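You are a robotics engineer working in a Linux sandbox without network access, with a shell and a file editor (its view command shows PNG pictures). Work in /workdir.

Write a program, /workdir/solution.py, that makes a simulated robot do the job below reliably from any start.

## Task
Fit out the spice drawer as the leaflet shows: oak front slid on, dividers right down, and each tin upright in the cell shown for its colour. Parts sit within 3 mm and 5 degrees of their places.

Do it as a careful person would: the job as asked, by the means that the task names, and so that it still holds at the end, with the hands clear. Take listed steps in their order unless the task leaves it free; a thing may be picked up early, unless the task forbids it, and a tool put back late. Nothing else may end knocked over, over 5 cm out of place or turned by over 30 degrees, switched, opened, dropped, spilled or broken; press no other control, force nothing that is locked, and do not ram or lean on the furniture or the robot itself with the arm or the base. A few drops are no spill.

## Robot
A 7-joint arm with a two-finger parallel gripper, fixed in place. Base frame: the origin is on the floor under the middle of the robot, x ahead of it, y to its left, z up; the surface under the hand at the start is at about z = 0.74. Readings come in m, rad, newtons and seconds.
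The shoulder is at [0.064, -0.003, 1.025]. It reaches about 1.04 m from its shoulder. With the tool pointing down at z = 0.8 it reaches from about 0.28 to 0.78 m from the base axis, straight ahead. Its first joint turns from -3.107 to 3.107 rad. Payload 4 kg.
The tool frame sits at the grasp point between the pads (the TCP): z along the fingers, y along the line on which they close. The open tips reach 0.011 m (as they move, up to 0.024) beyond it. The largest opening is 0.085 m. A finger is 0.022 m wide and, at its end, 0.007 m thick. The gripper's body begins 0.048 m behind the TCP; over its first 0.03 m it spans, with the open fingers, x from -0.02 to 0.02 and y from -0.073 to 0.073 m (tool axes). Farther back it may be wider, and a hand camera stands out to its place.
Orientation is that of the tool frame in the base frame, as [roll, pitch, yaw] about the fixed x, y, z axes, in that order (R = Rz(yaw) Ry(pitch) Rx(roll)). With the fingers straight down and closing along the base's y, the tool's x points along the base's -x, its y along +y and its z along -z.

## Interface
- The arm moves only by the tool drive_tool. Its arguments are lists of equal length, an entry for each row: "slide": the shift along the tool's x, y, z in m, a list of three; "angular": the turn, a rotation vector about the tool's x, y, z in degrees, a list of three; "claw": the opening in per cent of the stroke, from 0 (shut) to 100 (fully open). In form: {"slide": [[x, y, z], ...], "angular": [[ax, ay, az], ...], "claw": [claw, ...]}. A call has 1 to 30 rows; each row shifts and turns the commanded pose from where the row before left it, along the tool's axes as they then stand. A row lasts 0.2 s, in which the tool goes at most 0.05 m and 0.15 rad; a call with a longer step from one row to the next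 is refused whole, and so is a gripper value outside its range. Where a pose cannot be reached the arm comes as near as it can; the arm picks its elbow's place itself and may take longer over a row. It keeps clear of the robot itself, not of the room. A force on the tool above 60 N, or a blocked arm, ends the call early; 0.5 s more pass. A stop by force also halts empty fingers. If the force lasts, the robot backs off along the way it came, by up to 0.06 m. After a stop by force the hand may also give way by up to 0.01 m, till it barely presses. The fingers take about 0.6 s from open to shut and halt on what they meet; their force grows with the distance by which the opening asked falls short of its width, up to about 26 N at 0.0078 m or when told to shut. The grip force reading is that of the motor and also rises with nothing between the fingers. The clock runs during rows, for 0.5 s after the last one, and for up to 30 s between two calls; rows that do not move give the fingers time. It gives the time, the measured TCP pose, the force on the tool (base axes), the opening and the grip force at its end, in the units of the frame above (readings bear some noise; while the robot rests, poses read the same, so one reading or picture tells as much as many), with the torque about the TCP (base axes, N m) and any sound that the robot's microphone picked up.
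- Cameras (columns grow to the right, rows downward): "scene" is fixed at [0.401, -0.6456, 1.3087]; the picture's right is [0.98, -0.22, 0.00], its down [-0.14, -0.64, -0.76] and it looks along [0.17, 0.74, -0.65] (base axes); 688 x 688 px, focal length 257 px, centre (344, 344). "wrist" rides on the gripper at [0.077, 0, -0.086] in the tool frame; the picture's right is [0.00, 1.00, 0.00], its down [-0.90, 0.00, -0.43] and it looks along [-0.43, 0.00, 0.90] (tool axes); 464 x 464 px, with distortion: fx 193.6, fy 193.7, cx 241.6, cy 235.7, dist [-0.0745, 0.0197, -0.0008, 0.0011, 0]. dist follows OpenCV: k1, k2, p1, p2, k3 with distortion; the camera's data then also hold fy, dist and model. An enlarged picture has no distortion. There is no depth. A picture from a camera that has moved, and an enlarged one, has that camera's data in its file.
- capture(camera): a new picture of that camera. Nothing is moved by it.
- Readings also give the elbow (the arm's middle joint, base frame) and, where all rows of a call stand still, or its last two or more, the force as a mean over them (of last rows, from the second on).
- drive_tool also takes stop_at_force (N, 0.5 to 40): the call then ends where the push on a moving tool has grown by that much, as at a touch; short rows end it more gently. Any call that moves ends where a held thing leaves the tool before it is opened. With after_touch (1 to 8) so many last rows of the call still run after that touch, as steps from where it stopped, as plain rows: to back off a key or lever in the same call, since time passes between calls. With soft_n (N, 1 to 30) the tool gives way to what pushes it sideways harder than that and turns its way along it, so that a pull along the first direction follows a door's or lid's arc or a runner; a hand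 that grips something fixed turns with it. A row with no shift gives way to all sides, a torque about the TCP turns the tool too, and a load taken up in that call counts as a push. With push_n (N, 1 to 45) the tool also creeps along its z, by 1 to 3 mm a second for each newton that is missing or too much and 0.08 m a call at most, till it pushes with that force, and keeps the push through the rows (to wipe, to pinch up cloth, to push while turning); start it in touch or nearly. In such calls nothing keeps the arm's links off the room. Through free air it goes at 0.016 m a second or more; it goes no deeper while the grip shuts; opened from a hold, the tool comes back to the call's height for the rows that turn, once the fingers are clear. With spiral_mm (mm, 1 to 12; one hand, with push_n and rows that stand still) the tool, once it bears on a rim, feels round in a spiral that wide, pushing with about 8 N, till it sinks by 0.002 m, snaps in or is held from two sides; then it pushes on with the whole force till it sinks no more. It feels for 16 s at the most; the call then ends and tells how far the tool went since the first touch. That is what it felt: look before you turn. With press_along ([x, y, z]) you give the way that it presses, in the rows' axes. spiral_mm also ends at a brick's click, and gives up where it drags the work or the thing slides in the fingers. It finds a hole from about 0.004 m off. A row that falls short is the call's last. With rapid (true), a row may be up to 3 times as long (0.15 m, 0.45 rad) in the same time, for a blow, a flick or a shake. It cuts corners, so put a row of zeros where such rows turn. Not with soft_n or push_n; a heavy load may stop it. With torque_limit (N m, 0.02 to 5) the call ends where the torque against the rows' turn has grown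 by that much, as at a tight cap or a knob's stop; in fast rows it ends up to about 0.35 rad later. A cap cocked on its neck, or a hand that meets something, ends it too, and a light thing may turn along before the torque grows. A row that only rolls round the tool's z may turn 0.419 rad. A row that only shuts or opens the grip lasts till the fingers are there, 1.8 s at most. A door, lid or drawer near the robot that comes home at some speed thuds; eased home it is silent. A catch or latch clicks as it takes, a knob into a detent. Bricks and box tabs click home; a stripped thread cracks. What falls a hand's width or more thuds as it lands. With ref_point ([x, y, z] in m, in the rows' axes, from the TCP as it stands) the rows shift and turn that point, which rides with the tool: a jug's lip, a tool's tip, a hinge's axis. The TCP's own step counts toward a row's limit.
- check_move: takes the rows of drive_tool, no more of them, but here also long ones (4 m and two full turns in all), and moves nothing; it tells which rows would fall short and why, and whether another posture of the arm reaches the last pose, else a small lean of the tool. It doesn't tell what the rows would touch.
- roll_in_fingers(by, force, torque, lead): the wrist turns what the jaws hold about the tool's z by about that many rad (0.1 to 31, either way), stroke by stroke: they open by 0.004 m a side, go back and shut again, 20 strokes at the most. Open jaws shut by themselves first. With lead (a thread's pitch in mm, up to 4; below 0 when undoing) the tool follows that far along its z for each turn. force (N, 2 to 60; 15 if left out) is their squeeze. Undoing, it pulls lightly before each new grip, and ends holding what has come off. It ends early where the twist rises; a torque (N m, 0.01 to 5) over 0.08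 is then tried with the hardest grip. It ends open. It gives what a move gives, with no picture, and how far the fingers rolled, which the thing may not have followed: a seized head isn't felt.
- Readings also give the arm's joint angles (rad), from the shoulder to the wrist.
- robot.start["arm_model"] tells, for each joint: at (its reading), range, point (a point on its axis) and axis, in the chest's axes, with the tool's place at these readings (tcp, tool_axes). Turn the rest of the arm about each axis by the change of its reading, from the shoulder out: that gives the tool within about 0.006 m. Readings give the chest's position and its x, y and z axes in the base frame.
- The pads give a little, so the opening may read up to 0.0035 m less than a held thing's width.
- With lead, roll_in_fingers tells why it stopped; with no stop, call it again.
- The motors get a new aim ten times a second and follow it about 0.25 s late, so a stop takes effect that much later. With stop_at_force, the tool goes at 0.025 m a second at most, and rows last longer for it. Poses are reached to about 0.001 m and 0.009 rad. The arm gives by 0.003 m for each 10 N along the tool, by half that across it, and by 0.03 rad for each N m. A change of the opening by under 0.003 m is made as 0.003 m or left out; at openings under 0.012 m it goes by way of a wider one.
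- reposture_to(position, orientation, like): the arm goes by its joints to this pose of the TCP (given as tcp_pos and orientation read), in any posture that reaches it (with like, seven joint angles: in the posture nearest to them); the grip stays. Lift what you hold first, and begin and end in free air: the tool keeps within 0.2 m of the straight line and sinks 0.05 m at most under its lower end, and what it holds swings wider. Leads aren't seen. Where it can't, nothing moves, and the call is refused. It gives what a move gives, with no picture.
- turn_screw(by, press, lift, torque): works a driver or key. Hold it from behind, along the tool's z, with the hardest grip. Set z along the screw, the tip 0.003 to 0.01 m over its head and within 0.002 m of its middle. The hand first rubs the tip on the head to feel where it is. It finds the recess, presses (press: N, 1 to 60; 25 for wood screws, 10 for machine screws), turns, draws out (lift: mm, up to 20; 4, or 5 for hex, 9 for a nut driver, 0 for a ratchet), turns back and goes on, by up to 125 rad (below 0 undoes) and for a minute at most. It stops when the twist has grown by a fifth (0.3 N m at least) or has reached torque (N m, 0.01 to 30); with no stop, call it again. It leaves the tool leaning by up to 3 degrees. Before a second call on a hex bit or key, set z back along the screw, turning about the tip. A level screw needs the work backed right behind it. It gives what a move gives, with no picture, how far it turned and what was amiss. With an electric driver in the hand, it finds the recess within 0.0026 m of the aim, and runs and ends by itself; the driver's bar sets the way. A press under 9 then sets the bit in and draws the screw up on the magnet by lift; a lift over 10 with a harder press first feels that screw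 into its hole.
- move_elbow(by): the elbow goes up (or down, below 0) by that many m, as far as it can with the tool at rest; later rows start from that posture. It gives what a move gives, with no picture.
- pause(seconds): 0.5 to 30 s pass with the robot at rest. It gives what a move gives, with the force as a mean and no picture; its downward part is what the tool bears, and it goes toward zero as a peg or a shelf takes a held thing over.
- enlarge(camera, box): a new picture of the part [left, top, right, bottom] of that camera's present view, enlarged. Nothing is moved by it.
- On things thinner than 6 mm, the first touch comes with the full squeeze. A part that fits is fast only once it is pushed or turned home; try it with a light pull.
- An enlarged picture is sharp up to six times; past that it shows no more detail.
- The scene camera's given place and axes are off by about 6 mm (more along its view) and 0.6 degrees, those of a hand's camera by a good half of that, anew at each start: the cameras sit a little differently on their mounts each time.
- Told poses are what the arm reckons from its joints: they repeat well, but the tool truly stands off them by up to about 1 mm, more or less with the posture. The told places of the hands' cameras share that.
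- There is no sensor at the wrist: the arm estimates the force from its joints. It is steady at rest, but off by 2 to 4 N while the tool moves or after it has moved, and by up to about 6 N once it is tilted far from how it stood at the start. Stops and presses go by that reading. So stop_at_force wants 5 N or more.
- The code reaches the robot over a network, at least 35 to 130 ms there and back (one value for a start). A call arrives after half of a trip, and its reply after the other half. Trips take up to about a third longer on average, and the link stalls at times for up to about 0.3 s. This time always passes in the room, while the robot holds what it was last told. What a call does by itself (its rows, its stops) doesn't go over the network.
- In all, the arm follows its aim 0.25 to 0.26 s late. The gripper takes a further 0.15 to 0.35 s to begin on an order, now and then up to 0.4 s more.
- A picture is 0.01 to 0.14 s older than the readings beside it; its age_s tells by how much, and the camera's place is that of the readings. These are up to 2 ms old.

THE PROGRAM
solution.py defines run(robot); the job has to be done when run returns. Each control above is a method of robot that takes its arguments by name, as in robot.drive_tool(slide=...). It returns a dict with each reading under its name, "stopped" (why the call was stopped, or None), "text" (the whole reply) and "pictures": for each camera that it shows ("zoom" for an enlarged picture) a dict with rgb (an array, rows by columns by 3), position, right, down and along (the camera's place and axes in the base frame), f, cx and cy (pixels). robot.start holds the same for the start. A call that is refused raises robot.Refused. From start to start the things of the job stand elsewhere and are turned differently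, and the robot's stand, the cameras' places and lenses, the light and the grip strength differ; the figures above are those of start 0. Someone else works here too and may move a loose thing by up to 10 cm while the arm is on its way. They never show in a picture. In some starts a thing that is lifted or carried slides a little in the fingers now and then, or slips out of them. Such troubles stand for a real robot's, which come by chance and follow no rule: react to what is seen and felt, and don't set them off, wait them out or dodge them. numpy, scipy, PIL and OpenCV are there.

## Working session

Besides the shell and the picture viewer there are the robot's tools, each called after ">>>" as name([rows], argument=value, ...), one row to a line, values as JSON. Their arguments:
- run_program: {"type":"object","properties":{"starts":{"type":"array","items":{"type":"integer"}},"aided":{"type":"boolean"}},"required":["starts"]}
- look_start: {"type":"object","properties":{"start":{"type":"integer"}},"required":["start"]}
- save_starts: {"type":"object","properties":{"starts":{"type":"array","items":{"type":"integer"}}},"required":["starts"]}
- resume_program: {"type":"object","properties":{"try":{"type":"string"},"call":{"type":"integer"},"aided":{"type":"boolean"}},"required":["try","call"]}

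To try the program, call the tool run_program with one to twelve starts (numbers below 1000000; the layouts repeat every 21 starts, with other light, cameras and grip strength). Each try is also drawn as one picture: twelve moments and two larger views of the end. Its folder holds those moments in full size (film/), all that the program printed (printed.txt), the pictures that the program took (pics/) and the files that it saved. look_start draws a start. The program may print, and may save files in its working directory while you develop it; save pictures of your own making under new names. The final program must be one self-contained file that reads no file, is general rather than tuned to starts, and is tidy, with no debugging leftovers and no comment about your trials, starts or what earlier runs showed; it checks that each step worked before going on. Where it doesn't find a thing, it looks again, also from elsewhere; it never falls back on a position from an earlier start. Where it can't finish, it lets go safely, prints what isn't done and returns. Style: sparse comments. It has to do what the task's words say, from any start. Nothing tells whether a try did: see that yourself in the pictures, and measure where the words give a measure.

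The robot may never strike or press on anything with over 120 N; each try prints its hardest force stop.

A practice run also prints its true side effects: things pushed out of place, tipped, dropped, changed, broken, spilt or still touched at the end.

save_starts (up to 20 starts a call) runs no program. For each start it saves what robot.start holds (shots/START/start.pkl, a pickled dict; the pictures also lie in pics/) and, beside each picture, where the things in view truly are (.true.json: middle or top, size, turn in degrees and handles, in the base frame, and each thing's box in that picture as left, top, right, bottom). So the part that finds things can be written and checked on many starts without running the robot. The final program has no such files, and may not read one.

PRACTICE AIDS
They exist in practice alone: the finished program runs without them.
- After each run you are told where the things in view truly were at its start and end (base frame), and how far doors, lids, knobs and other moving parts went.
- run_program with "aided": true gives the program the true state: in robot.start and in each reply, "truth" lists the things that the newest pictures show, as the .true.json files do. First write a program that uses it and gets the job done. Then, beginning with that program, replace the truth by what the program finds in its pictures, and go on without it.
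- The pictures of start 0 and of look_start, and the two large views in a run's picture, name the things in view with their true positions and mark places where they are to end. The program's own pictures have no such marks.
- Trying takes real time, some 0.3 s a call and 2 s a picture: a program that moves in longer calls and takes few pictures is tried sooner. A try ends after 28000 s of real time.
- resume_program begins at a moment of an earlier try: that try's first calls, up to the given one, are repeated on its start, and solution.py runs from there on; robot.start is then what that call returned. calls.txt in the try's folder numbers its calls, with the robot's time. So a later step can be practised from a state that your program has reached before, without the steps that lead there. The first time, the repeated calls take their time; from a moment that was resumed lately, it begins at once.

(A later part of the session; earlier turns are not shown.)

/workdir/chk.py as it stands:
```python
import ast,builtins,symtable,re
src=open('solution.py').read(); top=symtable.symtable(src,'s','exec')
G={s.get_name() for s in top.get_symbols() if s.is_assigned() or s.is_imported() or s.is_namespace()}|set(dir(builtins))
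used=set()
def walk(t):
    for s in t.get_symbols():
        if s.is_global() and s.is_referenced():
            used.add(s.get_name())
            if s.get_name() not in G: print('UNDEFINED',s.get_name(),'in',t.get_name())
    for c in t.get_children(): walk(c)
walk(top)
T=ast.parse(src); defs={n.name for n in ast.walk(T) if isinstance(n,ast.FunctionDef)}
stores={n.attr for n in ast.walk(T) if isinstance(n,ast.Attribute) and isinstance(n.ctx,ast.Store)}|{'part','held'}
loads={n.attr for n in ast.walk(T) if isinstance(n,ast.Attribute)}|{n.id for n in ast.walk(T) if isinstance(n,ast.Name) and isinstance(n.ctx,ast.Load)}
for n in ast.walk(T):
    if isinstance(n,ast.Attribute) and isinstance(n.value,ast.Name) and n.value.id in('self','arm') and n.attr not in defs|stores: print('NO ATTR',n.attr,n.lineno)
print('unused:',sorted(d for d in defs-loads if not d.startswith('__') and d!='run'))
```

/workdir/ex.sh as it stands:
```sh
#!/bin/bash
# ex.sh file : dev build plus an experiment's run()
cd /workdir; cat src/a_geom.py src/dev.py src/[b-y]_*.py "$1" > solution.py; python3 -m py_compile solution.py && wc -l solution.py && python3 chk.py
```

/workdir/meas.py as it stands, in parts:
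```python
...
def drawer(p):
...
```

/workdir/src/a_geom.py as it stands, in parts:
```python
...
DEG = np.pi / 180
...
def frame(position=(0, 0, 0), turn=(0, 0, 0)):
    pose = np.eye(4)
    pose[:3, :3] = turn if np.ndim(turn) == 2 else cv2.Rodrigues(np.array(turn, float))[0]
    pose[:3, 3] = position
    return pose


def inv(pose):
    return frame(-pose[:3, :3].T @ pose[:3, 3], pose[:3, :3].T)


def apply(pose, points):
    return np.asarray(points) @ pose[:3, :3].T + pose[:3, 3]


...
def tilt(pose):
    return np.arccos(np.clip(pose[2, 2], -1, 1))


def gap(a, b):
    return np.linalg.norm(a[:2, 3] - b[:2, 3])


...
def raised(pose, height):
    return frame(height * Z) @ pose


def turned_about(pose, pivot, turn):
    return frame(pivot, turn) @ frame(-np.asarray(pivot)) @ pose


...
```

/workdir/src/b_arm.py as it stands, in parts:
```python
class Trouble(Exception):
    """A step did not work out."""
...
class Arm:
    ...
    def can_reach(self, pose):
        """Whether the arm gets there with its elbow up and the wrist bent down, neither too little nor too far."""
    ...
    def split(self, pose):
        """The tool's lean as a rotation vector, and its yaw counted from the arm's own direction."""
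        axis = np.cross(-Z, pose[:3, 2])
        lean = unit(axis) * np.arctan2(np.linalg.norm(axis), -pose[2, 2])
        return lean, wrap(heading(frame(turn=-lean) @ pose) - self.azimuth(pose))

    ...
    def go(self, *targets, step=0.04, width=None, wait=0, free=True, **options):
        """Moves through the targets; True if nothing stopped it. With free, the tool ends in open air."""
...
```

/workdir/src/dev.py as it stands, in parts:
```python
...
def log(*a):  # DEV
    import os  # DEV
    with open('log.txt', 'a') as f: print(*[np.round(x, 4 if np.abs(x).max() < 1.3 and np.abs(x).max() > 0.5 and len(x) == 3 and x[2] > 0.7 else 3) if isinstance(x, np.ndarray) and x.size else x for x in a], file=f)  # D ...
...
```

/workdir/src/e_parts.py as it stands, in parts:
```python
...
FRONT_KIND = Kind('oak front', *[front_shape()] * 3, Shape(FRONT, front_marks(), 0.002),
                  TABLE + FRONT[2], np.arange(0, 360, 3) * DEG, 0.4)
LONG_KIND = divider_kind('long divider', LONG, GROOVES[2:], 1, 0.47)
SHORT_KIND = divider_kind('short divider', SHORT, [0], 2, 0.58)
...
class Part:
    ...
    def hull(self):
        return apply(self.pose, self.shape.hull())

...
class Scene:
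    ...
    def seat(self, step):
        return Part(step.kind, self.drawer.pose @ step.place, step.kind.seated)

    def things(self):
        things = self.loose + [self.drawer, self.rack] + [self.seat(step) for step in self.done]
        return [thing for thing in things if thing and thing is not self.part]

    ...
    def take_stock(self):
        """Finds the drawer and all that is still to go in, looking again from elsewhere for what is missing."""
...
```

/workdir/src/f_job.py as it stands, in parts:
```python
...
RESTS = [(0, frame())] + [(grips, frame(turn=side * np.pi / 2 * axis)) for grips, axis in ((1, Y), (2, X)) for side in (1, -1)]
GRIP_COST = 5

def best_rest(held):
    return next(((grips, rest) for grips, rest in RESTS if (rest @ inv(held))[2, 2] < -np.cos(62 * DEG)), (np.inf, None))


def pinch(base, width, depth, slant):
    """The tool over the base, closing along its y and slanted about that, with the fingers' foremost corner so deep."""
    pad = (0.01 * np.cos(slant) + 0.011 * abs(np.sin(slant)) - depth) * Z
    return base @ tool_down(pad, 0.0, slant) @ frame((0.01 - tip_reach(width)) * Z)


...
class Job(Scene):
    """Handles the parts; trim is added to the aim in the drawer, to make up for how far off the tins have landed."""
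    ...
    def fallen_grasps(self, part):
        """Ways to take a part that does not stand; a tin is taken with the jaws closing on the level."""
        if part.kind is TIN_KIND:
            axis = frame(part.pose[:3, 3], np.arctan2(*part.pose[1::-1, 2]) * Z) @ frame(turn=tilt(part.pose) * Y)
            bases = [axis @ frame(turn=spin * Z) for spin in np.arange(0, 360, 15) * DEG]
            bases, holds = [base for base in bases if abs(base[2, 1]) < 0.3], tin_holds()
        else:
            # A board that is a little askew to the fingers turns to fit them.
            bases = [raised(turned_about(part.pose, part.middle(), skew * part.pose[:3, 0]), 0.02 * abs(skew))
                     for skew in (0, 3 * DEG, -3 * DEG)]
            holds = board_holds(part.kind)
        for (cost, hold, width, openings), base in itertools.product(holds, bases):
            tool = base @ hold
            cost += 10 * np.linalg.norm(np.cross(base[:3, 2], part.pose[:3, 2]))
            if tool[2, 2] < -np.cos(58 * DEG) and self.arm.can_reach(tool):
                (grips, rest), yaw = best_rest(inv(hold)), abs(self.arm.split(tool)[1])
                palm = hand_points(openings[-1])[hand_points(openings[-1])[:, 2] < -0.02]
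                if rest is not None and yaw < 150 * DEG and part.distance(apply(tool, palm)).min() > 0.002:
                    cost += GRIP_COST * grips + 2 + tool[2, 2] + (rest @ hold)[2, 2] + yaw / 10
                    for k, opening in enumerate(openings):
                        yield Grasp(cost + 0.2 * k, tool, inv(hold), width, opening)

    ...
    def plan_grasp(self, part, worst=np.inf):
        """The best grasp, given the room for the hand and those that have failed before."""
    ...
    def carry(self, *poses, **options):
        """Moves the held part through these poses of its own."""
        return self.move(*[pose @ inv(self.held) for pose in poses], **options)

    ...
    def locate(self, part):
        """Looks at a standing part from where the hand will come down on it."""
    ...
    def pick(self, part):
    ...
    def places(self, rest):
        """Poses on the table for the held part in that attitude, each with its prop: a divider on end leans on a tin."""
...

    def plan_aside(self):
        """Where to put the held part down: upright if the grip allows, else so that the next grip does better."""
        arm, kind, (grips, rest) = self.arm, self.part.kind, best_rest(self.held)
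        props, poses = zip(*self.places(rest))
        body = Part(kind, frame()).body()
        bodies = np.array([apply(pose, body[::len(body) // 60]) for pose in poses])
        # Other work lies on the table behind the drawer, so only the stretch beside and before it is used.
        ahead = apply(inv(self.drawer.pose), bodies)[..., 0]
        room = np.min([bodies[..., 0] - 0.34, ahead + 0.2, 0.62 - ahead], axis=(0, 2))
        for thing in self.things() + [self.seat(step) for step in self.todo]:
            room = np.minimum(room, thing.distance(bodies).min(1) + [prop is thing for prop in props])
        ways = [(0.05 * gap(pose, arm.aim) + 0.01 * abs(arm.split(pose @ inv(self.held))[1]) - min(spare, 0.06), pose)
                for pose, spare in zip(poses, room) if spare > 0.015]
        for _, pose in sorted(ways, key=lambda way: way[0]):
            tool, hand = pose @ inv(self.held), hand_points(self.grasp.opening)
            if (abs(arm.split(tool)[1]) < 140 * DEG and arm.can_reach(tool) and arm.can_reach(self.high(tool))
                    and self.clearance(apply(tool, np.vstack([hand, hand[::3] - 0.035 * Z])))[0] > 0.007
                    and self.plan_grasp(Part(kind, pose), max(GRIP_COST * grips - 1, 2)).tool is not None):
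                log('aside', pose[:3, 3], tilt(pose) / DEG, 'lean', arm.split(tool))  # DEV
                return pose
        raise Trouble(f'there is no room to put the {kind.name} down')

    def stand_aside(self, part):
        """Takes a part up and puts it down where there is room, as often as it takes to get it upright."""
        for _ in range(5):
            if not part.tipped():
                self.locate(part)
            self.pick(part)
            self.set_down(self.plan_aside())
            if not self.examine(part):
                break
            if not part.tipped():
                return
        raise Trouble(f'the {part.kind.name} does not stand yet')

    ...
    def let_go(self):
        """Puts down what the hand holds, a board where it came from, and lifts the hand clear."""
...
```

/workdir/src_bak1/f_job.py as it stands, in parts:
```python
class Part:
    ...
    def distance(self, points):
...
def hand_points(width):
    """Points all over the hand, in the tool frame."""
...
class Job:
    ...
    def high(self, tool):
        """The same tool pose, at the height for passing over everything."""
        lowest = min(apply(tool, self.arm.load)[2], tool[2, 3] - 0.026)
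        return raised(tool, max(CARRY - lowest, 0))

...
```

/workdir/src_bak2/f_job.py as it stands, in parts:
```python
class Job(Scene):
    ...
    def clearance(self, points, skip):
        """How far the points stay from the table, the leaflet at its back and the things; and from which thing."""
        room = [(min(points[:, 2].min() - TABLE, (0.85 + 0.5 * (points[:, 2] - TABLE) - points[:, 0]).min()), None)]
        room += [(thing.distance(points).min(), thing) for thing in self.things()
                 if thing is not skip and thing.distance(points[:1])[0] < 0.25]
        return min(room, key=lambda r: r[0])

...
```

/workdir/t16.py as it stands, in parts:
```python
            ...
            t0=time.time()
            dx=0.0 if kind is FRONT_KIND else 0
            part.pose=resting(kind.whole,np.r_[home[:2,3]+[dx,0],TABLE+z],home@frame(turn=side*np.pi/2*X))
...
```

```bash
cd /workdir; python3 - <<'E'
p='src/f_job.py'; s=open(p).read()
a=s.index('def best_rest'); b=s.index('def pinch')
s=s[:a]+'''def rests(shape, held, opening):
    """Those ways that leave the hand pointing well down and clear of the table."""
    for grips, rest in RESTS:
        tool = rest @ inv(held)
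        if tool[2, 2] < -np.cos(58 * DEG) and apply(tool, hand_points(opening))[:, 2].min() > apply(rest, shape.hull())[:, 2].min():
            yield grips, rest


'''+s[b:]
s=s.replace('''                (grips, rest), yaw = best_rest(inv(hold)), abs(self.arm.split(tool)[1])
''','''                grips, rest = next(rests(part.kind.whole, inv(hold), openings[0]), (0, None))
                yaw = abs(self.arm.split(tool)[1])
''')
a=s.index('    def plan_aside'); b=s.index('    def stand_aside')
s=s[:a]+'''    def roomy_places(self, rest):
        """Those that are clear of all else, the roomiest and handiest first."""
        arm, body = self.arm, Part(self.part.kind, frame()).body()
        props, poses = zip(*self.places(rest))
        bodies = np.array([apply(pose, body[::len(body) // 60]) for pose in poses])
        # Other work lies on the table behind the drawer, so only the stretch beside and before it is used.
        ahead = apply(inv(self.drawer.pose), bodies)[..., 0]
        room = np.min([bodies[..., 0] - 0.34, ahead + 0.2, 0.62 - ahead], axis=(0, 2))
        for thing in self.things() + [self.seat(step) for step in self.todo]:
            room = np.minimum(room, thing.distance(bodies).min(1) + [prop is thing for prop in props])
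        ways = [(0.05 * gap(pose, arm.aim) + 0.01 * abs(arm.split(pose @ inv(self.held))[1]) - min(spare, 0.06), pose)
                for pose, spare in zip(poses, room) if spare > 0.015]
        return [pose for _, pose in sorted(ways, key=lambda way: way[0])]

    def plan_aside(self):
        """Where to put the held part down: upright if the grip allows, else so that the next grip does better."""
        arm, kind, hand = self.arm, self.part.kind, hand_points(self.grasp.opening)
        for grips, rest in rests(kind.whole, self.held, self.grasp.opening):
            for pose in self.roomy_places(rest):
                tool = pose @ inv(self.held)
                if (abs(arm.split(tool)[1]) < 140 * DEG and arm.can_reach(tool) and arm.can_reach(self.high(tool))
                        and self.clearance(apply(tool, np.vstack([hand, hand[::3] - 0.035 * Z])))[0] > 0.007
                        and self.plan_grasp(Part(kind, pose), max(GRIP_COST * grips - 1, 2)).tool is not None):
                    log('aside', pose[:3, 3], tilt(pose) / DEG, 'lean', arm.split(tool))  # DEV
                    return pose
        raise Trouble(f'there is no room to put the {kind.name} down')

'''+s[b:]
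open(p,'w').write(s)
p='t16.py'; s=open(p).read()
s=s.replace("dx=0.0 if kind is FRONT_KIND else 0","dx=-side*0.055*home[:2,1] if kind is FRONT_KIND else 0*home[:2,1]").replace("+[dx,0]","+dx")
open(p,'w').write(s)
E
export OMP_NUM_THREADS=1; timeout 560 python3 t16.py 0 1 2 3 4 10 > o1.txt 2>&1 & timeout 560 python3 t16.py 5 6 8 9 11 > o2.txt 2>&1; wait; cat o1.txt o2.txt
```

```text
0 tins 10 drawer -0.060000000000000005 rack [ 0.7471 -0.0093]
    oak front -1 [ 0.6976 -0.3273  0.749 ]  (blk tin) w80 c20.1> w80 c6.3> w18 c1.5> ok0.0 15s
    oak front 1 [ 0.8044 -0.3007  0.749 ]  w68 c10.9> w68 c2.6> ok0.0 14s
    long divider 1 [ 0.785 -0.006  0.761]  (blk short divider) w44 c10.7> w6 c1.9> ok0.2 6s
    short divider 1 [ 0.715 -0.088  0.761]  w44 c6.9> w6 c2.4> ok0.0 7s
    tin [ 0.597 -0.395  0.764]  w48 c0.9> ok0.0
    tin [ 0.505  -0.39    0.7825]  w48 c6.4> w48 c1.6> ok0.0
1 tins 10 drawer -0.01 rack [0.7481 0.0253]
    oak front -1 [ 0.6759 -0.2615  0.749 ]  w80 c7.3> w18 c1.0> ok0.0 13s
    oak front 1 [ 0.7661 -0.3245  0.749 ]  w68 c10.8> w68 c1.4> ok0.0 46s
    long divider 1 [0.786 0.022 0.761]  (blk short divider) w44 c10.7> w6 c0.7> ok0.0 7s
    short divider 1 [ 0.703 -0.046  0.761]  w44 c6.9> w6 c1.3> ok0.0 8s
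    tin [ 0.551 -0.28   0.764]  w48 c1.5> ok0.0
    tin [ 0.54   -0.285   0.7825]  w48 c6.4> w48 c1.3> ok0.0
2 tins 10 drawer -0.060000000000000005 rack [ 0.75  -0.021]
    oak front -1 [ 0.7207 -0.3146  0.749 ]  (blk tin) w80 c34.3> w18 c0.7> ok0.4 10s
    oak front 1 [ 0.8293 -0.2974  0.749 ]  w68 c10.9> w68 c1.4> ok0.4 36s
    long divider 1 [ 0.788 -0.021  0.761]  (blk short divider) w44 c12.2> w6 c0.8> ok0.3 5s
    short divider 1 [ 0.712 -0.097  0.761]  w44 c6.9> w6 c1.3> ok0.0 6s
    tin [ 0.539 -0.304  0.764]  w48 c2.3> ok0.3
    tin [ 0.715  -0.46    0.7825]  w48 c6.3> w48 c1.5> ok0.3
3 tins 10 drawer -0.01 rack [0.7281 0.0487]
    oak front -1 [ 0.7091 -0.3291  0.749 ]  w80 c10.8> w80 c6.3> w18 c1.0> ok0.0 13s
    oak front 1 [ 0.7969 -0.2629  0.749 ]  w68 c11.0> w68 c1.6> ok0.0 13s
    long divider 1 [0.766 0.046 0.761]  (blk None) w44 c9.0> w6 c2.3> ok0.0 6s
    short divider 1 [ 0.685 -0.025  0.761]  w44 c8.2> w6 c1.3> ok0.0 7s
    tin [ 0.603 -0.366  0.764]  w48 c1.4> ok0.0
    tin [ 0.575  -0.39    0.7825]  w48 c6.4> w48 c1.3> ok0.0
4 tins 10 drawer -0.11 rack [ 0.73   -0.0803]
    oak front -1 [ 0.6861 -0.3548  0.749 ]  (blk tin) w80 c26.4> w18 c0.7> ok0.7 9s
    oak front 1 [ 0.7919 -0.3852  0.749 ]  w68 c10.9> (blk None) w68 c4.1> ok0.0 28s
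    long divider 1 [ 0.768 -0.081  0.761]  (blk short divider) w44 c10.7> w6 c0.8> ok0.0 7s
    short divider 1 [ 0.691 -0.156  0.761]  w44 c8.0> w6 c1.6> ok0.0 9s
    tin [ 0.595 -0.436  0.764]  w48 c5.6> w48 c1.4> ok0.1
    tin [ 0.61   -0.495   0.7825]  w48 c6.4> (blk None) w48 c3.7> ok0.3
10 tins 10 drawer -0.11 rack [ 0.708  -0.0537]
    oak front -1 [ 0.6564 -0.3923  0.749 ]  (blk tin) w80 c25.1> w80 c6.4> w18 c0.7> ok0.4 17s
    oak front 1 [ 0.7656 -0.4057  0.749 ]  w68 c10.9 NOROOM 26s
    long divider 1 [ 0.746 -0.053  0.761]  w44 c8.4> w6 c1.9> ok1.4 7s
    short divider 1 [ 0.67  -0.13   0.761]  w44 c13.2> w44 c6.8> w6 c1.2> ok0.1 22s
    tin [ 0.539 -0.39   0.764]  w48 c5.6> w48 c1.4> ok0.0
    tin [ 0.435  -0.565   0.7825]  w48 c6.4> w48 c1.8> ok0.0
5 tins 10 drawer -0.11 rack [ 0.7367 -0.0753]
    oak front -1 [ 0.7021 -0.3732  0.749 ]  (blk tin) w80 c22.3> w80 c7.2> w18 c0.7> ok0.6 14s
    oak front 1 [ 0.8119 -0.3808  0.749 ]  (blk tin) w68 c23.7 NOROOM 20s
    long divider 1 [ 0.774 -0.068  0.761]  w44 c10.3> w6 c0.7> ok0.0 7s
    short divider 1 [ 0.715 -0.157  0.761]  w44 c6.9> w6 c1.6> ok0.1 9s
    tin [ 0.694 -0.397  0.764]  w48 c1.1> ok0.1
    tin [ 0.645  -0.46    0.7825]  w48 c6.4> w48 c0.9> ok0.0
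6 tins 10 drawer -0.01 rack [0.7267 0.0187]
    oak front -1 [ 0.7401 -0.2431  0.749 ]  w80 c6.4> w18 c1.0> ok0.4 11s
    oak front 1 [ 0.8499 -0.2489  0.749 ]  (blk None) w68 c14.1> w68 c1.4> ok0.0 27s
    long divider 1 [0.764 0.026 0.761]  w44 c10.5> w6 c0.7> ok0.3 7s
    short divider 1 [ 0.704 -0.063  0.761]  w44 c6.9> w6 c1.3> ok0.0 11s
    tin [ 0.556 -0.365  0.764]  w48 c0.9> ok0.0
    tin [ 0.54   -0.355   0.7825]  w48 c6.4> w48 c1.1> ok0.0
8 tins 10 drawer -0.11 rack [ 0.713  -0.0683]
    oak front -1 [ 0.651  -0.3525  0.749 ]  (blk tin) w80 c25.9> w18 c0.7> ok0.4 10s
    oak front 1 [ 0.759  -0.3735  0.749 ]  w68 c10.8 NOROOM 24s
    long divider 1 [ 0.751 -0.069  0.761]  (blk None) w44 c9.8> w6 c1.9> ok0.9 6s
    short divider 1 [ 0.674 -0.144  0.761]  w44 c12.6> w44 c7.2> w6 c1.5> ok0.1 14s
    tin [ 0.537 -0.418  0.764]  w48 c5.6> w48 c1.9> ok0.0
    tin [ 0.575  -0.495   0.7825]  w48 c6.4> w48 c1.5> ok0.0
9 tins 10 drawer -0.060000000000000005 rack [ 0.712  -0.0333]
    oak front -1 [ 0.6773 -0.3312  0.749 ]  (blk tin) w80 c34.8> w18 c0.7> ok0.7 8s
    oak front 1 [ 0.7807 -0.3688  0.749 ]  w68 c10.8> w68 c2.2> ok0.0 10s
    long divider 1 [ 0.75  -0.034  0.761]  (blk None) w44 c9.9> w6 c1.4> ok0.1 5s
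    short divider 1 [ 0.673 -0.109  0.761]  w44 c12.6> w44 c6.8> w6 c1.2> ok0.0 16s
    tin [ 0.604 -0.428  0.764]  w48 c0.9> ok0.0
    tin [ 0.47   -0.425   0.7825]  w48 c6.4> w48 c1.5> ok0.0
11 tins 10 drawer 0.09000000000000001 rack [0.7171 0.121 ]
    oak front -1 [ 0.6879 -0.1533  0.749 ]  (blk tin) w80 c24.8> w18 c0.8> ok0.0 8s
    oak front 1 [ 0.7841 -0.2067  0.749 ]  w68 c10.7> w68 c1.4> ok0.0 23s
    long divider 1 [0.755 0.119 0.761]  (blk None) w44 c9.4> w6 c0.7> ok0.2 6s
    short divider 1 [0.675 0.047 0.761]  w44 c12.4> w44 c6.9> w6 c1.2> ok0.0 21s
    tin [ 0.588 -0.226  0.764]  w48 c5.5> w48 c1.7> ok0.0
    tin [ 0.61   -0.285   0.7825]  w48 c6.4> w48 c1.5> ok0.0
```

```bash
cd /workdir; python3 - <<'E'
p='src/f_job.py'; s=open(p).read()
s=s.replace('''        for grips, rest in rests(kind.whole, self.held, self.grasp.opening):
            for pose in''','''        for detour, (grips, rest) in itertools.product((0, 1), rests(kind.whole, self.held, self.grasp.opening)):
            for pose in''')
s=s.replace("max(GRIP_COST * grips - 1, 2))","max(GRIP_COST * (grips + detour) - 1, 2))")
s=s.replace("(0.05 * gap(pose, arm.aim) + 0.01","(0.1 * abs(np.hypot(*pose[:2, 3]) - 0.57) + 0.01")
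open(p,'w').write(s)
E
cat > dev/mess.py <<'E'


def mess(job, rng, which='fls', fall=0):
    """Dev: drops boards on purpose."""
    arm = job.arm
    front = [p for p in job.loose if p.kind is FRONT_KIND]
    long = [p for p in job.loose if p.kind is LONG_KIND]
    shorts = [p for p in job.loose if p.kind is SHORT_KIND]
    parts = front * ('f' in which) + [shorts[rng.integers(len(shorts))]] * ('s' in which) + long * ('l' in which)
    for part in parts:
        try:
            job.locate(part); job.pick(part)
            pose = arm.aim @ job.held; side = fall or rng.choice([-1, 1])
            if part.kind is FRONT_KIND:
                pose = turned_about(raised(part.pose, 0.012), part.pose[:3, 3] - 0.08 * Z, part.pose[:3, 0] * side * 24 * DEG)
            else:
                pose = raised(pose, -rng.uniform(0, 0.04)) @ frame((rng.uniform(-0.008, 0.008), side * rng.uniform(0.003, 0.012), 0), rng.uniform(-3, 3, 3) * DEG)
                pose = pose @ frame(turn=rng.choice([-1, 1]) * 12 * DEG * X)
            job.carry(pose)
            arm.go(width=part.size[1] + 0.03, wait=6, free=False)
            job.part, arm.load = None, np.zeros(3); part.pose = pose
            arm.go(arm.aim @ frame(-0.05 * Z), step=0.02); arm.go(job.high(arm.aim))
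        except Trouble as e:
            log('mess', e); job.let_go()
    log('TROUBLE (made on purpose)', arm.t)

E
cat dev/mess.py > dev/e7.py; cat >> dev/e7.py <<'E'

def run(robot):
    job = Job(robot); arm = job.arm
    job.take_stock()
    rng = np.random.default_rng(int(abs(robot.start['tcp_pos'][0]) * 1e4) + 1)
    mess(job, rng, 'f', 1 if job.drawer.pose[1, 3] < -0.035 else -1)
    job.skip = job.todo[1:]
    job.review = lambda: None
    orig = job.fit_part
    def fit_part(step):
        if step.kind is not FRONT_KIND: raise KeyboardInterrupt
        orig(step)
    job.fit_part = fit_part
    try: job.run()
    except KeyboardInterrupt: pass
E
./ex.sh dev/e7.py
```

```text
1599 solution.py
unused: []
```

>>> run_program(starts=[0,1,2,6], aided=true)

```text
start 0: the program ran to its end; ended at 182 s after 92 calls; force stops 0; side effects: none; picture: runs/023_start0/film.png
truly, at the start (base frame, m): oak drawer front middle [0.751, -0.314, 0.786], turned 14.0 degrees; long divider middle [0.785, -0.006, 0.767], turned -85.0 degrees; short divider middle [0.715, -0.088, 0.767], turned -85.0 degrees; short divider middle [0.703, 0.063, 0.767], turned -85.0 degrees; short divider middle [0.753, -0.085, 0.767], turned -85.0 degrees; short divider middle [0.741, 0.066, 0.767], turned -85.0 degrees; cinnamon tin middle [0.505, 0.166, 0.782], turned -154.0 degrees; paprika tin middle [0.388, 0.165, 0.782], turned 8.0 degrees; turmeric tin middle [0.42, -0.275, 0.782], turned -114.0 degrees; thyme tin middle [0.71, 0.175, 0.782], turned -78.0 degrees; cloves tin middle [0.566, 0.255, 0.782], turned 50.0 degrees; ginger tin middle [0.635, -0.302, 0.782], turned 130.0 degrees; poppy seeds tin middle [0.746, 0.271, 0.782], turned -94.0 degrees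; mace tin middle [0.594, 0.148, 0.782], turned -100.0 degrees; nutmeg tin middle [0.597, -0.395, 0.782], turned -82.0 degrees; juniper tin middle [0.528, -0.283, 0.782], turned -68.0 degrees
truly, at the end (base frame, m): oak drawer front middle [0.569, -0.228, 0.787], turned -90.0 degrees; long divider middle [0.785, -0.006, 0.767], turned -85.0 degrees; short divider middle [0.715, -0.088, 0.767], turned -85.0 degrees; short divider middle [0.753, -0.085, 0.767], turned -85.0 degrees; short divider middle [0.741, 0.066, 0.767], turned -85.0 degrees; cinnamon tin middle [0.505, 0.166, 0.782], turned -154.0 degrees; paprika tin middle [0.388, 0.165, 0.782], turned 8.0 degrees; turmeric tin middle [0.42, -0.275, 0.782], turned -114.0 degrees; ginger tin middle [0.635, -0.302, 0.782], turned 130.0 degrees; poppy seeds tin middle [0.746, 0.271, 0.782], turned -94.0 degrees; nutmeg tin middle [0.597, -0.395, 0.782], turned -82.0 degrees; juniper tin middle [0.528, -0.283, 0.782], turned -68.0 degrees; spice drawer box middle [0.569, -0.064, 0.769], turned -90.0 degrees; slotted divider stand middle [0.747, -0.009, 0.749], turned -85.0 degrees; small scone ring middle [0.488, -0.68, 0.757], turned 90.0 degrees

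start 1: the program ran to its end; ended at 340 s after 139 calls; force stops 0; side effects: none; picture: runs/023_start1/film.png
truly, at the start (base frame, m): oak drawer front middle [0.721, -0.293, 0.786], turned -35.0 degrees; long divider middle [0.786, 0.022, 0.767], turned -95.0 degrees; short divider middle [0.703, -0.046, 0.767], turned -95.0 degrees; short divider middle [0.718, 0.105, 0.767], turned -95.0 degrees; short divider middle [0.741, -0.05, 0.767], turned -95.0 degrees; short divider middle [0.755, 0.102, 0.767], turned -95.0 degrees; cinnamon tin middle [0.639, 0.317, 0.782], turned -157.0 degrees; paprika tin middle [0.412, 0.111, 0.782], turned 94.0 degrees; turmeric tin middle [0.403, -0.364, 0.782], turned -152.0 degrees; thyme tin middle [0.698, 0.233, 0.782], turned -60.0 degrees; cloves tin middle [0.517, 0.221, 0.782], turned -60.0 degrees; ginger tin middle [0.703, -0.161, 0.782], turned -151.0 degrees; poppy seeds tin middle [0.768, 0.318, 0.782], turned -139.0 degrees; mace tin middle [0.613, 0.213, 0.782], turned -81.0 degrees; nutmeg tin middle [0.551, -0.28, 0.782], turned -40.0 degrees; juniper tin middle [0.44, -0.218, 0.782], turned -62.0 degrees
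truly, at the end (base frame, m): oak drawer front middle [0.569, -0.176, 0.787], turned -90.0 degrees; long divider middle [0.786, 0.022, 0.767], turned -95.0 degrees; short divider middle [0.703, -0.046, 0.767], turned -95.0 degrees; short divider middle [0.718, 0.105, 0.767], turned -95.0 degrees; short divider middle [0.741, -0.05, 0.767], turned -95.0 degrees; short divider middle [0.755, 0.102, 0.767], turned -95.0 degrees; cinnamon tin middle [0.639, 0.317, 0.782], turned -157.0 degrees; paprika tin middle [0.412, 0.111, 0.782], turned 94.0 degrees; turmeric tin middle [0.403, -0.364, 0.782], turned -152.0 degrees; thyme tin middle [0.698, 0.233, 0.782], turned -60.0 degrees; cloves tin middle [0.517, 0.221, 0.782], turned -60.0 degrees; ginger tin middle [0.703, -0.16, 0.782], turned -152.0 degrees; poppy seeds tin middle [0.768, 0.318, 0.782], turned -139.0 degrees; mace tin middle [0.613, 0.213, 0.782], turned -81.0 degrees; nutmeg tin middle [0.551, -0.28, 0.782], turned -40.0 degrees; juniper tin middle [0.44, -0.218, 0.782], turned -62.0 degrees

start 2: the program ran to its end; ended at 335 s after 157 calls; force stops 0; side effects: none; picture: runs/023_start2/film.png
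truly, at the start (base frame, m): oak drawer front middle [0.775, -0.306, 0.786], turned 9.0 degrees; long divider middle [0.788, -0.021, 0.767], turned -90.0 degrees; short divider middle [0.712, -0.097, 0.767], turned -90.0 degrees; short divider middle [0.712, 0.055, 0.767], turned -90.0 degrees; short divider middle [0.75, -0.097, 0.767], turned -90.0 degrees; short divider middle [0.75, 0.055, 0.767], turned -90.0 degrees; cinnamon tin middle [0.649, 0.264, 0.782], turned 63.0 degrees; paprika tin middle [0.508, 0.16, 0.782], turned -129.0 degrees; turmeric tin middle [0.479, -0.436, 0.782], turned -60.0 degrees; thyme tin middle [0.728, 0.168, 0.782], turned -81.0 degrees; cloves tin middle [0.419, 0.277, 0.782], turned -52.0 degrees; ginger tin middle [0.664, -0.307, 0.782], turned -153.0 degrees; poppy seeds tin middle [0.745, 0.242, 0.782], turned -81.0 degrees; mace tin middle [0.609, 0.178, 0.782], turned -102.0 degrees; nutmeg tin middle [0.539, -0.304, 0.782], turned -74.0 degrees; juniper tin middle [0.45, -0.283, 0.782], turned -80.0 degrees
truly, at the end (base frame, m): oak drawer front middle [0.569, -0.227, 0.787], turned -90.0 degrees; long divider middle [0.788, -0.021, 0.767], turned -90.0 degrees; short divider middle [0.712, -0.097, 0.767], turned -90.0 degrees; short divider middle [0.712, 0.055, 0.767], turned -90.0 degrees; short divider middle [0.75, -0.097, 0.767], turned -90.0 degrees; short divider middle [0.75, 0.055, 0.767], turned -90.0 degrees; cinnamon tin middle [0.649, 0.264, 0.782], turned 63.0 degrees; paprika tin middle [0.508, 0.16, 0.782], turned -129.0 degrees; turmeric tin middle [0.479, -0.436, 0.782], turned -60.0 degrees; thyme tin middle [0.728, 0.168, 0.782], turned -81.0 degrees; cloves tin middle [0.419, 0.277, 0.782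], turned -52.0 degrees; ginger tin middle [0.664, -0.307, 0.782], turned -153.0 degrees; poppy seeds tin middle [0.745, 0.242, 0.782], turned -81.0 degrees; mace tin middle [0.609, 0.178, 0.782], turned -102.0 degrees; nutmeg tin middle [0.539, -0.304, 0.782], turned -74.0 degrees; juniper tin middle [0.45, -0.283, 0.782], turned -80.0 degrees

start 6: the program ran to its end; ended at 457 s after 176 calls; force stops 0; side effects: none; picture: runs/023_start6/film.png
truly, at the start (base frame, m): oak drawer front middle [0.795, -0.246, 0.786], turned -3.0 degrees; long divider middle [0.764, 0.026, 0.767], turned -79.0 degrees; short divider middle [0.704, -0.063, 0.767], turned -79.0 degrees; short divider middle [0.675, 0.086, 0.767], turned -79.0 degrees; short divider middle [0.742, -0.055, 0.767], turned -79.0 degrees; short divider middle [0.712, 0.094, 0.767], turned -79.0 degrees; cinnamon tin middle [0.614, 0.319, 0.782], turned -120.0 degrees; paprika tin middle [0.561, 0.218, 0.782], turned -96.0 degrees; turmeric tin middle [0.421, -0.277, 0.782], turned -130.0 degrees; thyme tin middle [0.722, 0.225, 0.782], turned -70.0 degrees; cloves tin middle [0.422, 0.247, 0.782], turned -65.0 degrees; ginger tin middle [0.615, -0.23, 0.782], turned -133.0 degrees; poppy seeds tin middle [0.713, 0.325, 0.782], turned -132.0 degrees; mace tin middle [0.637, 0.222, 0.782], turned -105.0 degrees; nutmeg tin middle [0.556, -0.365, 0.782], turned -49.0 degrees; juniper tin middle [0.397, -0.164, 0.782], turned 106.0 degrees
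truly, at the end (base frame, m): oak drawer front middle [0.567, -0.175, 0.787], turned -90.0 degrees; long divider middle [0.764, 0.026, 0.767], turned -79.0 degrees; short divider middle [0.704, -0.063, 0.767], turned -79.0 degrees; short divider middle [0.675, 0.086, 0.767], turned -79.0 degrees; short divider middle [0.742, -0.055, 0.767], turned -79.0 degrees; short divider middle [0.712, 0.094, 0.767], turned -79.0 degrees; cinnamon tin middle [0.614, 0.319, 0.782], turned -120.0 degrees; paprika tin middle [0.561, 0.218, 0.782], turned -96.0 degrees; turmeric tin middle [0.421, -0.277, 0.782], turned -130.0 degrees; thyme tin middle [0.722, 0.225, 0.782], turned -70.0 degrees; cloves tin middle [0.422, 0.247, 0.782], turned -65.0 degrees; ginger tin middle [0.615, -0.23, 0.782], turned -133.0 degrees; poppy seeds tin middle [0.713, 0.325, 0.782], turned -132.0 degrees; mace tin middle [0.637, 0.222, 0.782], turned -105.0 degrees; nutmeg tin middle [0.556, -0.365, 0.782], turned -49.0 degrees; juniper tin middle [0.397, -0.164, 0.782], turned 106.0 degrees
```

```bash
cd /workdir && ls && wc -l src/*.py && ls runs | tail -20 && cat build.sh ex.sh
```

```text
__pycache__
build.sh
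cal3.npy
chk.py
col.pkl
dev
ex.sh
lay.py
lay.txt
m.png
m2.png
m_scene.png
m_t1.png
m_t7.png
meas.py
meas2.py
mont.py
o1.txt
o2.txt
off.py
par3.pkl
par3b.pkl
pics
res.py
runs
shots
slips.py
solution.py
src
src_bak1
src_bak2
src_bak3
start0
t.py
t1.py
t10.py
t11.py
t12.py
t13.py
t14.py
t15.py
t16.py
t17.py
t18.py
t2.py
t3.py
t3b.py
t4.py
t5.py
t6.py
t7.py
t8.py
t9.py
tr.py
v.py
vt.py
  123 src/a_geom.py
  124 src/b_arm.py
   69 src/c_cam.py
  319 src/d_fit.py
   22 src/dev.py
  413 src/e_parts.py
  488 src/f_job.py
 1558 total
020_start42
020_start44
020_start47
020_start48
020_start50
020_start51
020_start52
020_start53
020_start54
020_start55
021_start1
021_start6
021_start7
021_start8
022_start10
022_start2
023_start0
023_start1
023_start2
023_start6
#!/bin/bash
# build.sh [final]
cd /workdir
if [ "$1" = final ]; then cat src/[a-y]_*.py | grep -v '# DEV$' > solution.py
else cat src/a_geom.py src/dev.py src/[b-y]_*.py > solution.py; fi
python3 -m py_compile solution.py && wc -l solution.py && python3 chk.py
#!/bin/bash
# ex.sh file : dev build plus an experiment's run()
cd /workdir; cat src/a_geom.py src/dev.py src/[b-y]_*.py "$1" > solution.py; python3 -m py_compile solution.py && wc -l solution.py && python3 chk.py
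```

```bash
cd /workdir && cat src/a_geom.py src/b_arm.py
```

```text
"""Fits out the spice drawer: oak front, long divider, short dividers, then the tins row by row."""
import copy
import functools
import itertools
from collections import Counter, namedtuple

import cv2
import numpy as np
from scipy.fft import fft2, ifft2, next_fast_len
from scipy.optimize import linear_sum_assignment
from scipy.spatial.transform import Rotation

X, Y, Z = np.eye(3)
DEG = np.pi / 180
TABLE = 0.74
AREA = (0.24, 0.92, -0.74, 0.64)

# A part's frame lies in the middle of its top, z up, x along its length.
DRAWER = np.array([0.314, 0.134, 0.058])
FRONT = np.array([0.156, 0.018, 0.092])
PULL = np.array([0.100, 0.0065, 0.012])
RACK = np.array([0.257, 0.108, 0.018])
LONG = np.array([0.301, 0.006, 0.044])
SHORT = np.array([0.121, 0.006, 0.044])
TIN = np.array([0.048, 0.048, 0.085])
WALL, FLOOR, PITCH, RACK_FLOOR = 0.010, 0.007, 0.060, 0.005
GROOVES = PITCH * np.array([-1.5, -0.5, 0.5, 1.5])


def frame(position=(0, 0, 0), turn=(0, 0, 0)):
    pose = np.eye(4)
    pose[:3, :3] = turn if np.ndim(turn) == 2 else cv2.Rodrigues(np.array(turn, float))[0]
    pose[:3, 3] = position
    return pose


def inv(pose):
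    return frame(-pose[:3, :3].T @ pose[:3, 3], pose[:3, :3].T)


def apply(pose, points):
    return np.asarray(points) @ pose[:3, :3].T + pose[:3, 3]


def rotvec(pose):
    return Rotation.from_matrix(pose[:3, :3]).as_rotvec()


def unit(v):
    return v / (np.linalg.norm(v, axis=-1, keepdims=True) + 1e-12)


def wrap(angle, period=2 * np.pi):
    return (angle + period / 2) % period - period / 2


def heading(pose):
    return np.arctan2(pose[1, 0], pose[0, 0])


def tilt(pose):
    return np.arccos(np.clip(pose[2, 2], -1, 1))


def gap(a, b):
    return np.linalg.norm(a[:2, 3] - b[:2, 3])


def around(pose, radius):
    x, y = pose[:2, 3]
    return x - radius, x + radius, y - radius, y + radius


def raised(pose, height):
    return frame(height * Z) @ pose


def turned_about(pose, pivot, turn):
    return frame(pivot, turn) @ frame(-np.asarray(pivot)) @ pose


def tool_down(position, yaw, lean=0.0):
    """Tool pose with its x (the camera's side) along yaw; a lean swings the fingers that way."""
    return frame(position, yaw * Z) @ frame(turn=np.pi * X) @ frame(turn=lean * Y)


def lattice(xs, ys, zs):
    return np.array(list(itertools.product(xs, ys, zs)), float)


def box_corners(low, high):
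    return lattice(*zip(low, high))


def tip_reach(width):
    return 0.057 * np.sqrt(1 - ((width / 2 - 0.006) / 0.057) ** 2) - 0.033


def hand_parts(width):
    """Corner sets of the convex pieces of the hand, in the tool frame; the camera comes last."""
    h, tip = width / 2, tip_reach(width)
    parts = []
    for side in (1, -1):
        knuckle = box_corners((-0.016, h, tip - 0.058), (0.016, h + 0.026, tip - 0.044))
        pieces = [box_corners((-0.011, h, tip - 0.044), (0.011, h + 0.008, tip)),
                  np.vstack([knuckle, box_corners((-0.02, h, tip - 0.044), (0.02, h + 0.012, tip - 0.038))]),
                  np.vstack([knuckle, box_corners((-0.02, 0.005, -0.09), (0.02, 0.074, -0.062))])]
        parts += [piece * [1, side, 1] for piece in pieces]
    return parts + [box_corners((-0.02, -0.04, -0.09), (0.02, 0.04, -0.046)),
                    box_corners((-0.062, -0.043, -0.2), (0.03, 0.043, -0.078)),
                    box_corners((0.06, -0.024, -0.115), (0.104, 0.024, -0.076))]


@functools.lru_cache(None)
def hand_points(width):
    """Points all over the hand, in the tool frame."""
    points = []
    for part in hand_parts(width):
        for a, b in itertools.combinations(part, 2):
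            points.append(np.linspace(a, b, int(np.linalg.norm(b - a) / 0.012) + 2))
    return np.unique(np.round(np.vstack(points) / 0.002), axis=0) * 0.002


class Trouble(Exception):
    """A step did not work out."""


class Slipped(Trouble):
    """The held part has left the fingers."""


class Missing(Trouble):
    """A part is nowhere to be seen."""


class Arm:
    """Drives the tool along straight paths and keeps track of the pose that it is told to hold."""

    def __init__(self, robot):
        self.robot = robot
        start, model = robot.start, robot.start['arm_model']
        chest = frame(start['chest position'], np.array(start['chest axes']).T)
        joints = apply(chest, model['point'])
        self.shoulder = np.array([*joints[0, :2], joints[1, 2]])
        self.hand = np.linalg.norm(apply(chest, model['tcp']) - joints[5])
        self.upper, self.fore = np.linalg.norm(joints[3] - joints[1]), np.linalg.norm(joints[5] - joints[3])
        self.claw = 100.0
        self.load = np.zeros(3)
        self.note(start, True)

    def note(self, reply, anew=False):
        self.pose = frame(reply['tcp_pos'], Rotation.from_euler('xyz', reply['orientation']).as_matrix())
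        self.width, self.joints = reply['width'], reply['joint angles']
        self.force, self.stopped = np.array(reply['ft_force']), reply['stopped']
        self.t = reply['t']; self.elbow = np.array(reply['elbow']); self.torque = np.array(reply['torque']); self.truth = near_truth(reply, self.pose)  # DEV
        if anew:
            self.aim, self.readings = self.pose.copy(), 0

    def azimuth(self, pose):
        return np.arctan2(*(pose[:2, 3] - self.shoulder[:2])[::-1])

    def to_wrist(self, pose):
        return pose[:3, 3] - self.hand * pose[:3, 2] - self.shoulder

    def spare_reach(self, pose):
        return self.upper + self.fore - 0.008 - np.linalg.norm(self.to_wrist(pose))

    def can_reach(self, pose):
        """Whether the arm gets there with its elbow up and the wrist bent down, neither too little nor too far."""
        span = self.to_wrist(pose)
        length, along = np.linalg.norm(span), unit(span)
        cosine = np.clip((length ** 2 + self.fore ** 2 - self.upper ** 2) / (2 * length * self.fore), -1, 1)
        forearm = along * cosine - unit(Z - along * along[2]) * np.sqrt(1 - cosine ** 2)
        down = np.cross(unit(np.cross(Z, along)), forearm)
        return self.spare_reach(pose) > 0 and length > 0.3 and down @ pose[:3, 2] > 0 and 0.35 < np.arccos(forearm @ pose[:3, 2]) < 1.95

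    def within_reach(self, pose):
        """Leans the tool about the foot of what it holds, just enough to reach."""
        pivot = apply(pose, self.load)
        axis = unit(np.cross(Z, self.shoulder - pivot))
        for _ in range(40):
            short = -self.spare_reach(pose)
            if short <= 0:
                break
            pose = turned_about(pose, pivot, axis * min(0.05, 2.5 * short + 1e-4))
        return pose

    def split(self, pose):
        """The tool's lean as a rotation vector, and its yaw counted from the arm's own direction."""
        axis = np.cross(-Z, pose[:3, 2])
        lean = unit(axis) * np.arctan2(np.linalg.norm(axis), -pose[2, 2])
        return lean, wrap(heading(frame(turn=-lean) @ pose) - self.azimuth(pose))

    def path(self, start, end, step):
        """Poses from start to end that never turn the wrist through its dead zone."""
        (lean0, yaw0), (lean1, yaw1) = self.split(start), self.split(end)
        yaw0, yaw1 = yaw0 + self.azimuth(start), yaw1 + self.azimuth(end)
        foot0, foot1 = apply(start, self.load), apply(end, self.load)
        turn = np.hypot(yaw1 - yaw0, np.linalg.norm(lean1 - lean0))
        count = max(1, int(np.ceil(max(np.linalg.norm(foot1 - foot0) / step, turn / 0.13))))
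        poses = []
        for s in np.arange(1, count + 1) / count:
            pose = frame(foot0 + s * (foot1 - foot0), lean0 + s * (lean1 - lean0))
            poses.append(self.within_reach(pose @ tool_down((0, 0, 0), yaw0 + s * (yaw1 - yaw0)) @ frame(-self.load)))
        return poses

    def go(self, *targets, step=0.04, width=None, wait=0, free=True, **options):
        """Moves through the targets; True if nothing stopped it. With free, the tool ends in open air."""
        if width is not None:
            self.claw = float(np.clip(width / 0.085 * 100, 0, 100))
        rows, last = [], self.aim
        for target in targets:
            for pose in self.path(last, target, step):
                move = inv(last) @ pose
                count = int(max(np.linalg.norm(move[:3, 3]) / 0.049, np.linalg.norm(rotvec(move)) / 0.148)) + 1
                for k in range(1, count + 1):
                    rows.append(last @ frame(move[:3, 3] * k / count, rotvec(move) * k / count))
                last = pose
        rows += [last] * wait
        for first in range(0, len(rows), 30):
            poses = [self.aim] + rows[first:first + 30]
            moves = [inv(a) @ b for a, b in zip(poses, poses[1:])]
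            self.note(self.robot.drive_tool(slide=[m[:3, 3].tolist() for m in moves],
                                            angular=[(rotvec(m) / DEG).tolist() for m in moves],
                                            claw=[self.claw] * len(moves), **options))
            self.aim = poses[-1]
            miss = inv(self.aim) @ self.pose
            log('   go', round(self.t, 1), self.aim[:3, 3], 'miss', (self.pose[:3, 3] - self.aim[:3, 3]) * 1e3, rotvec(miss) / DEG, 'F', self.force, 'w', self.width, 'el %.2f' % self.elbow[2], 'q', np.round(self.joints, 1), self.truth, (self.stopped or '')[:110])  # DEV
            if self.stopped or (free and np.linalg.norm(miss[:3, 3]) > 0.006):
                self.aim, self.readings = self.pose.copy(), 0
                return False
            if free and targets:
                # Each move lands a little off at random, so the mean of the readings tells the aim.
                self.readings += 1
                share = 1 / min(self.readings, 8)
                self.aim = self.aim @ frame(miss[:3, 3] * share, rotvec(miss) * share)
        return True

    def unwind(self, pose):
        """Goes to the pose in an elbow-up posture."""
        pose = self.within_reach(pose)
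        like = [self.azimuth(pose), 0.5, 0.0, 1.2, 0.0, 1.3, self.split(pose)[1]]
        angles = Rotation.from_matrix(pose[:3, :3]).as_euler('xyz').tolist()
        try:
            self.note(self.robot.reposture_to(position=pose[:3, 3].tolist(), orientation=angles, like=[float(q) for q in like]), True)
        except self.robot.Refused:
            self.go(pose)
```

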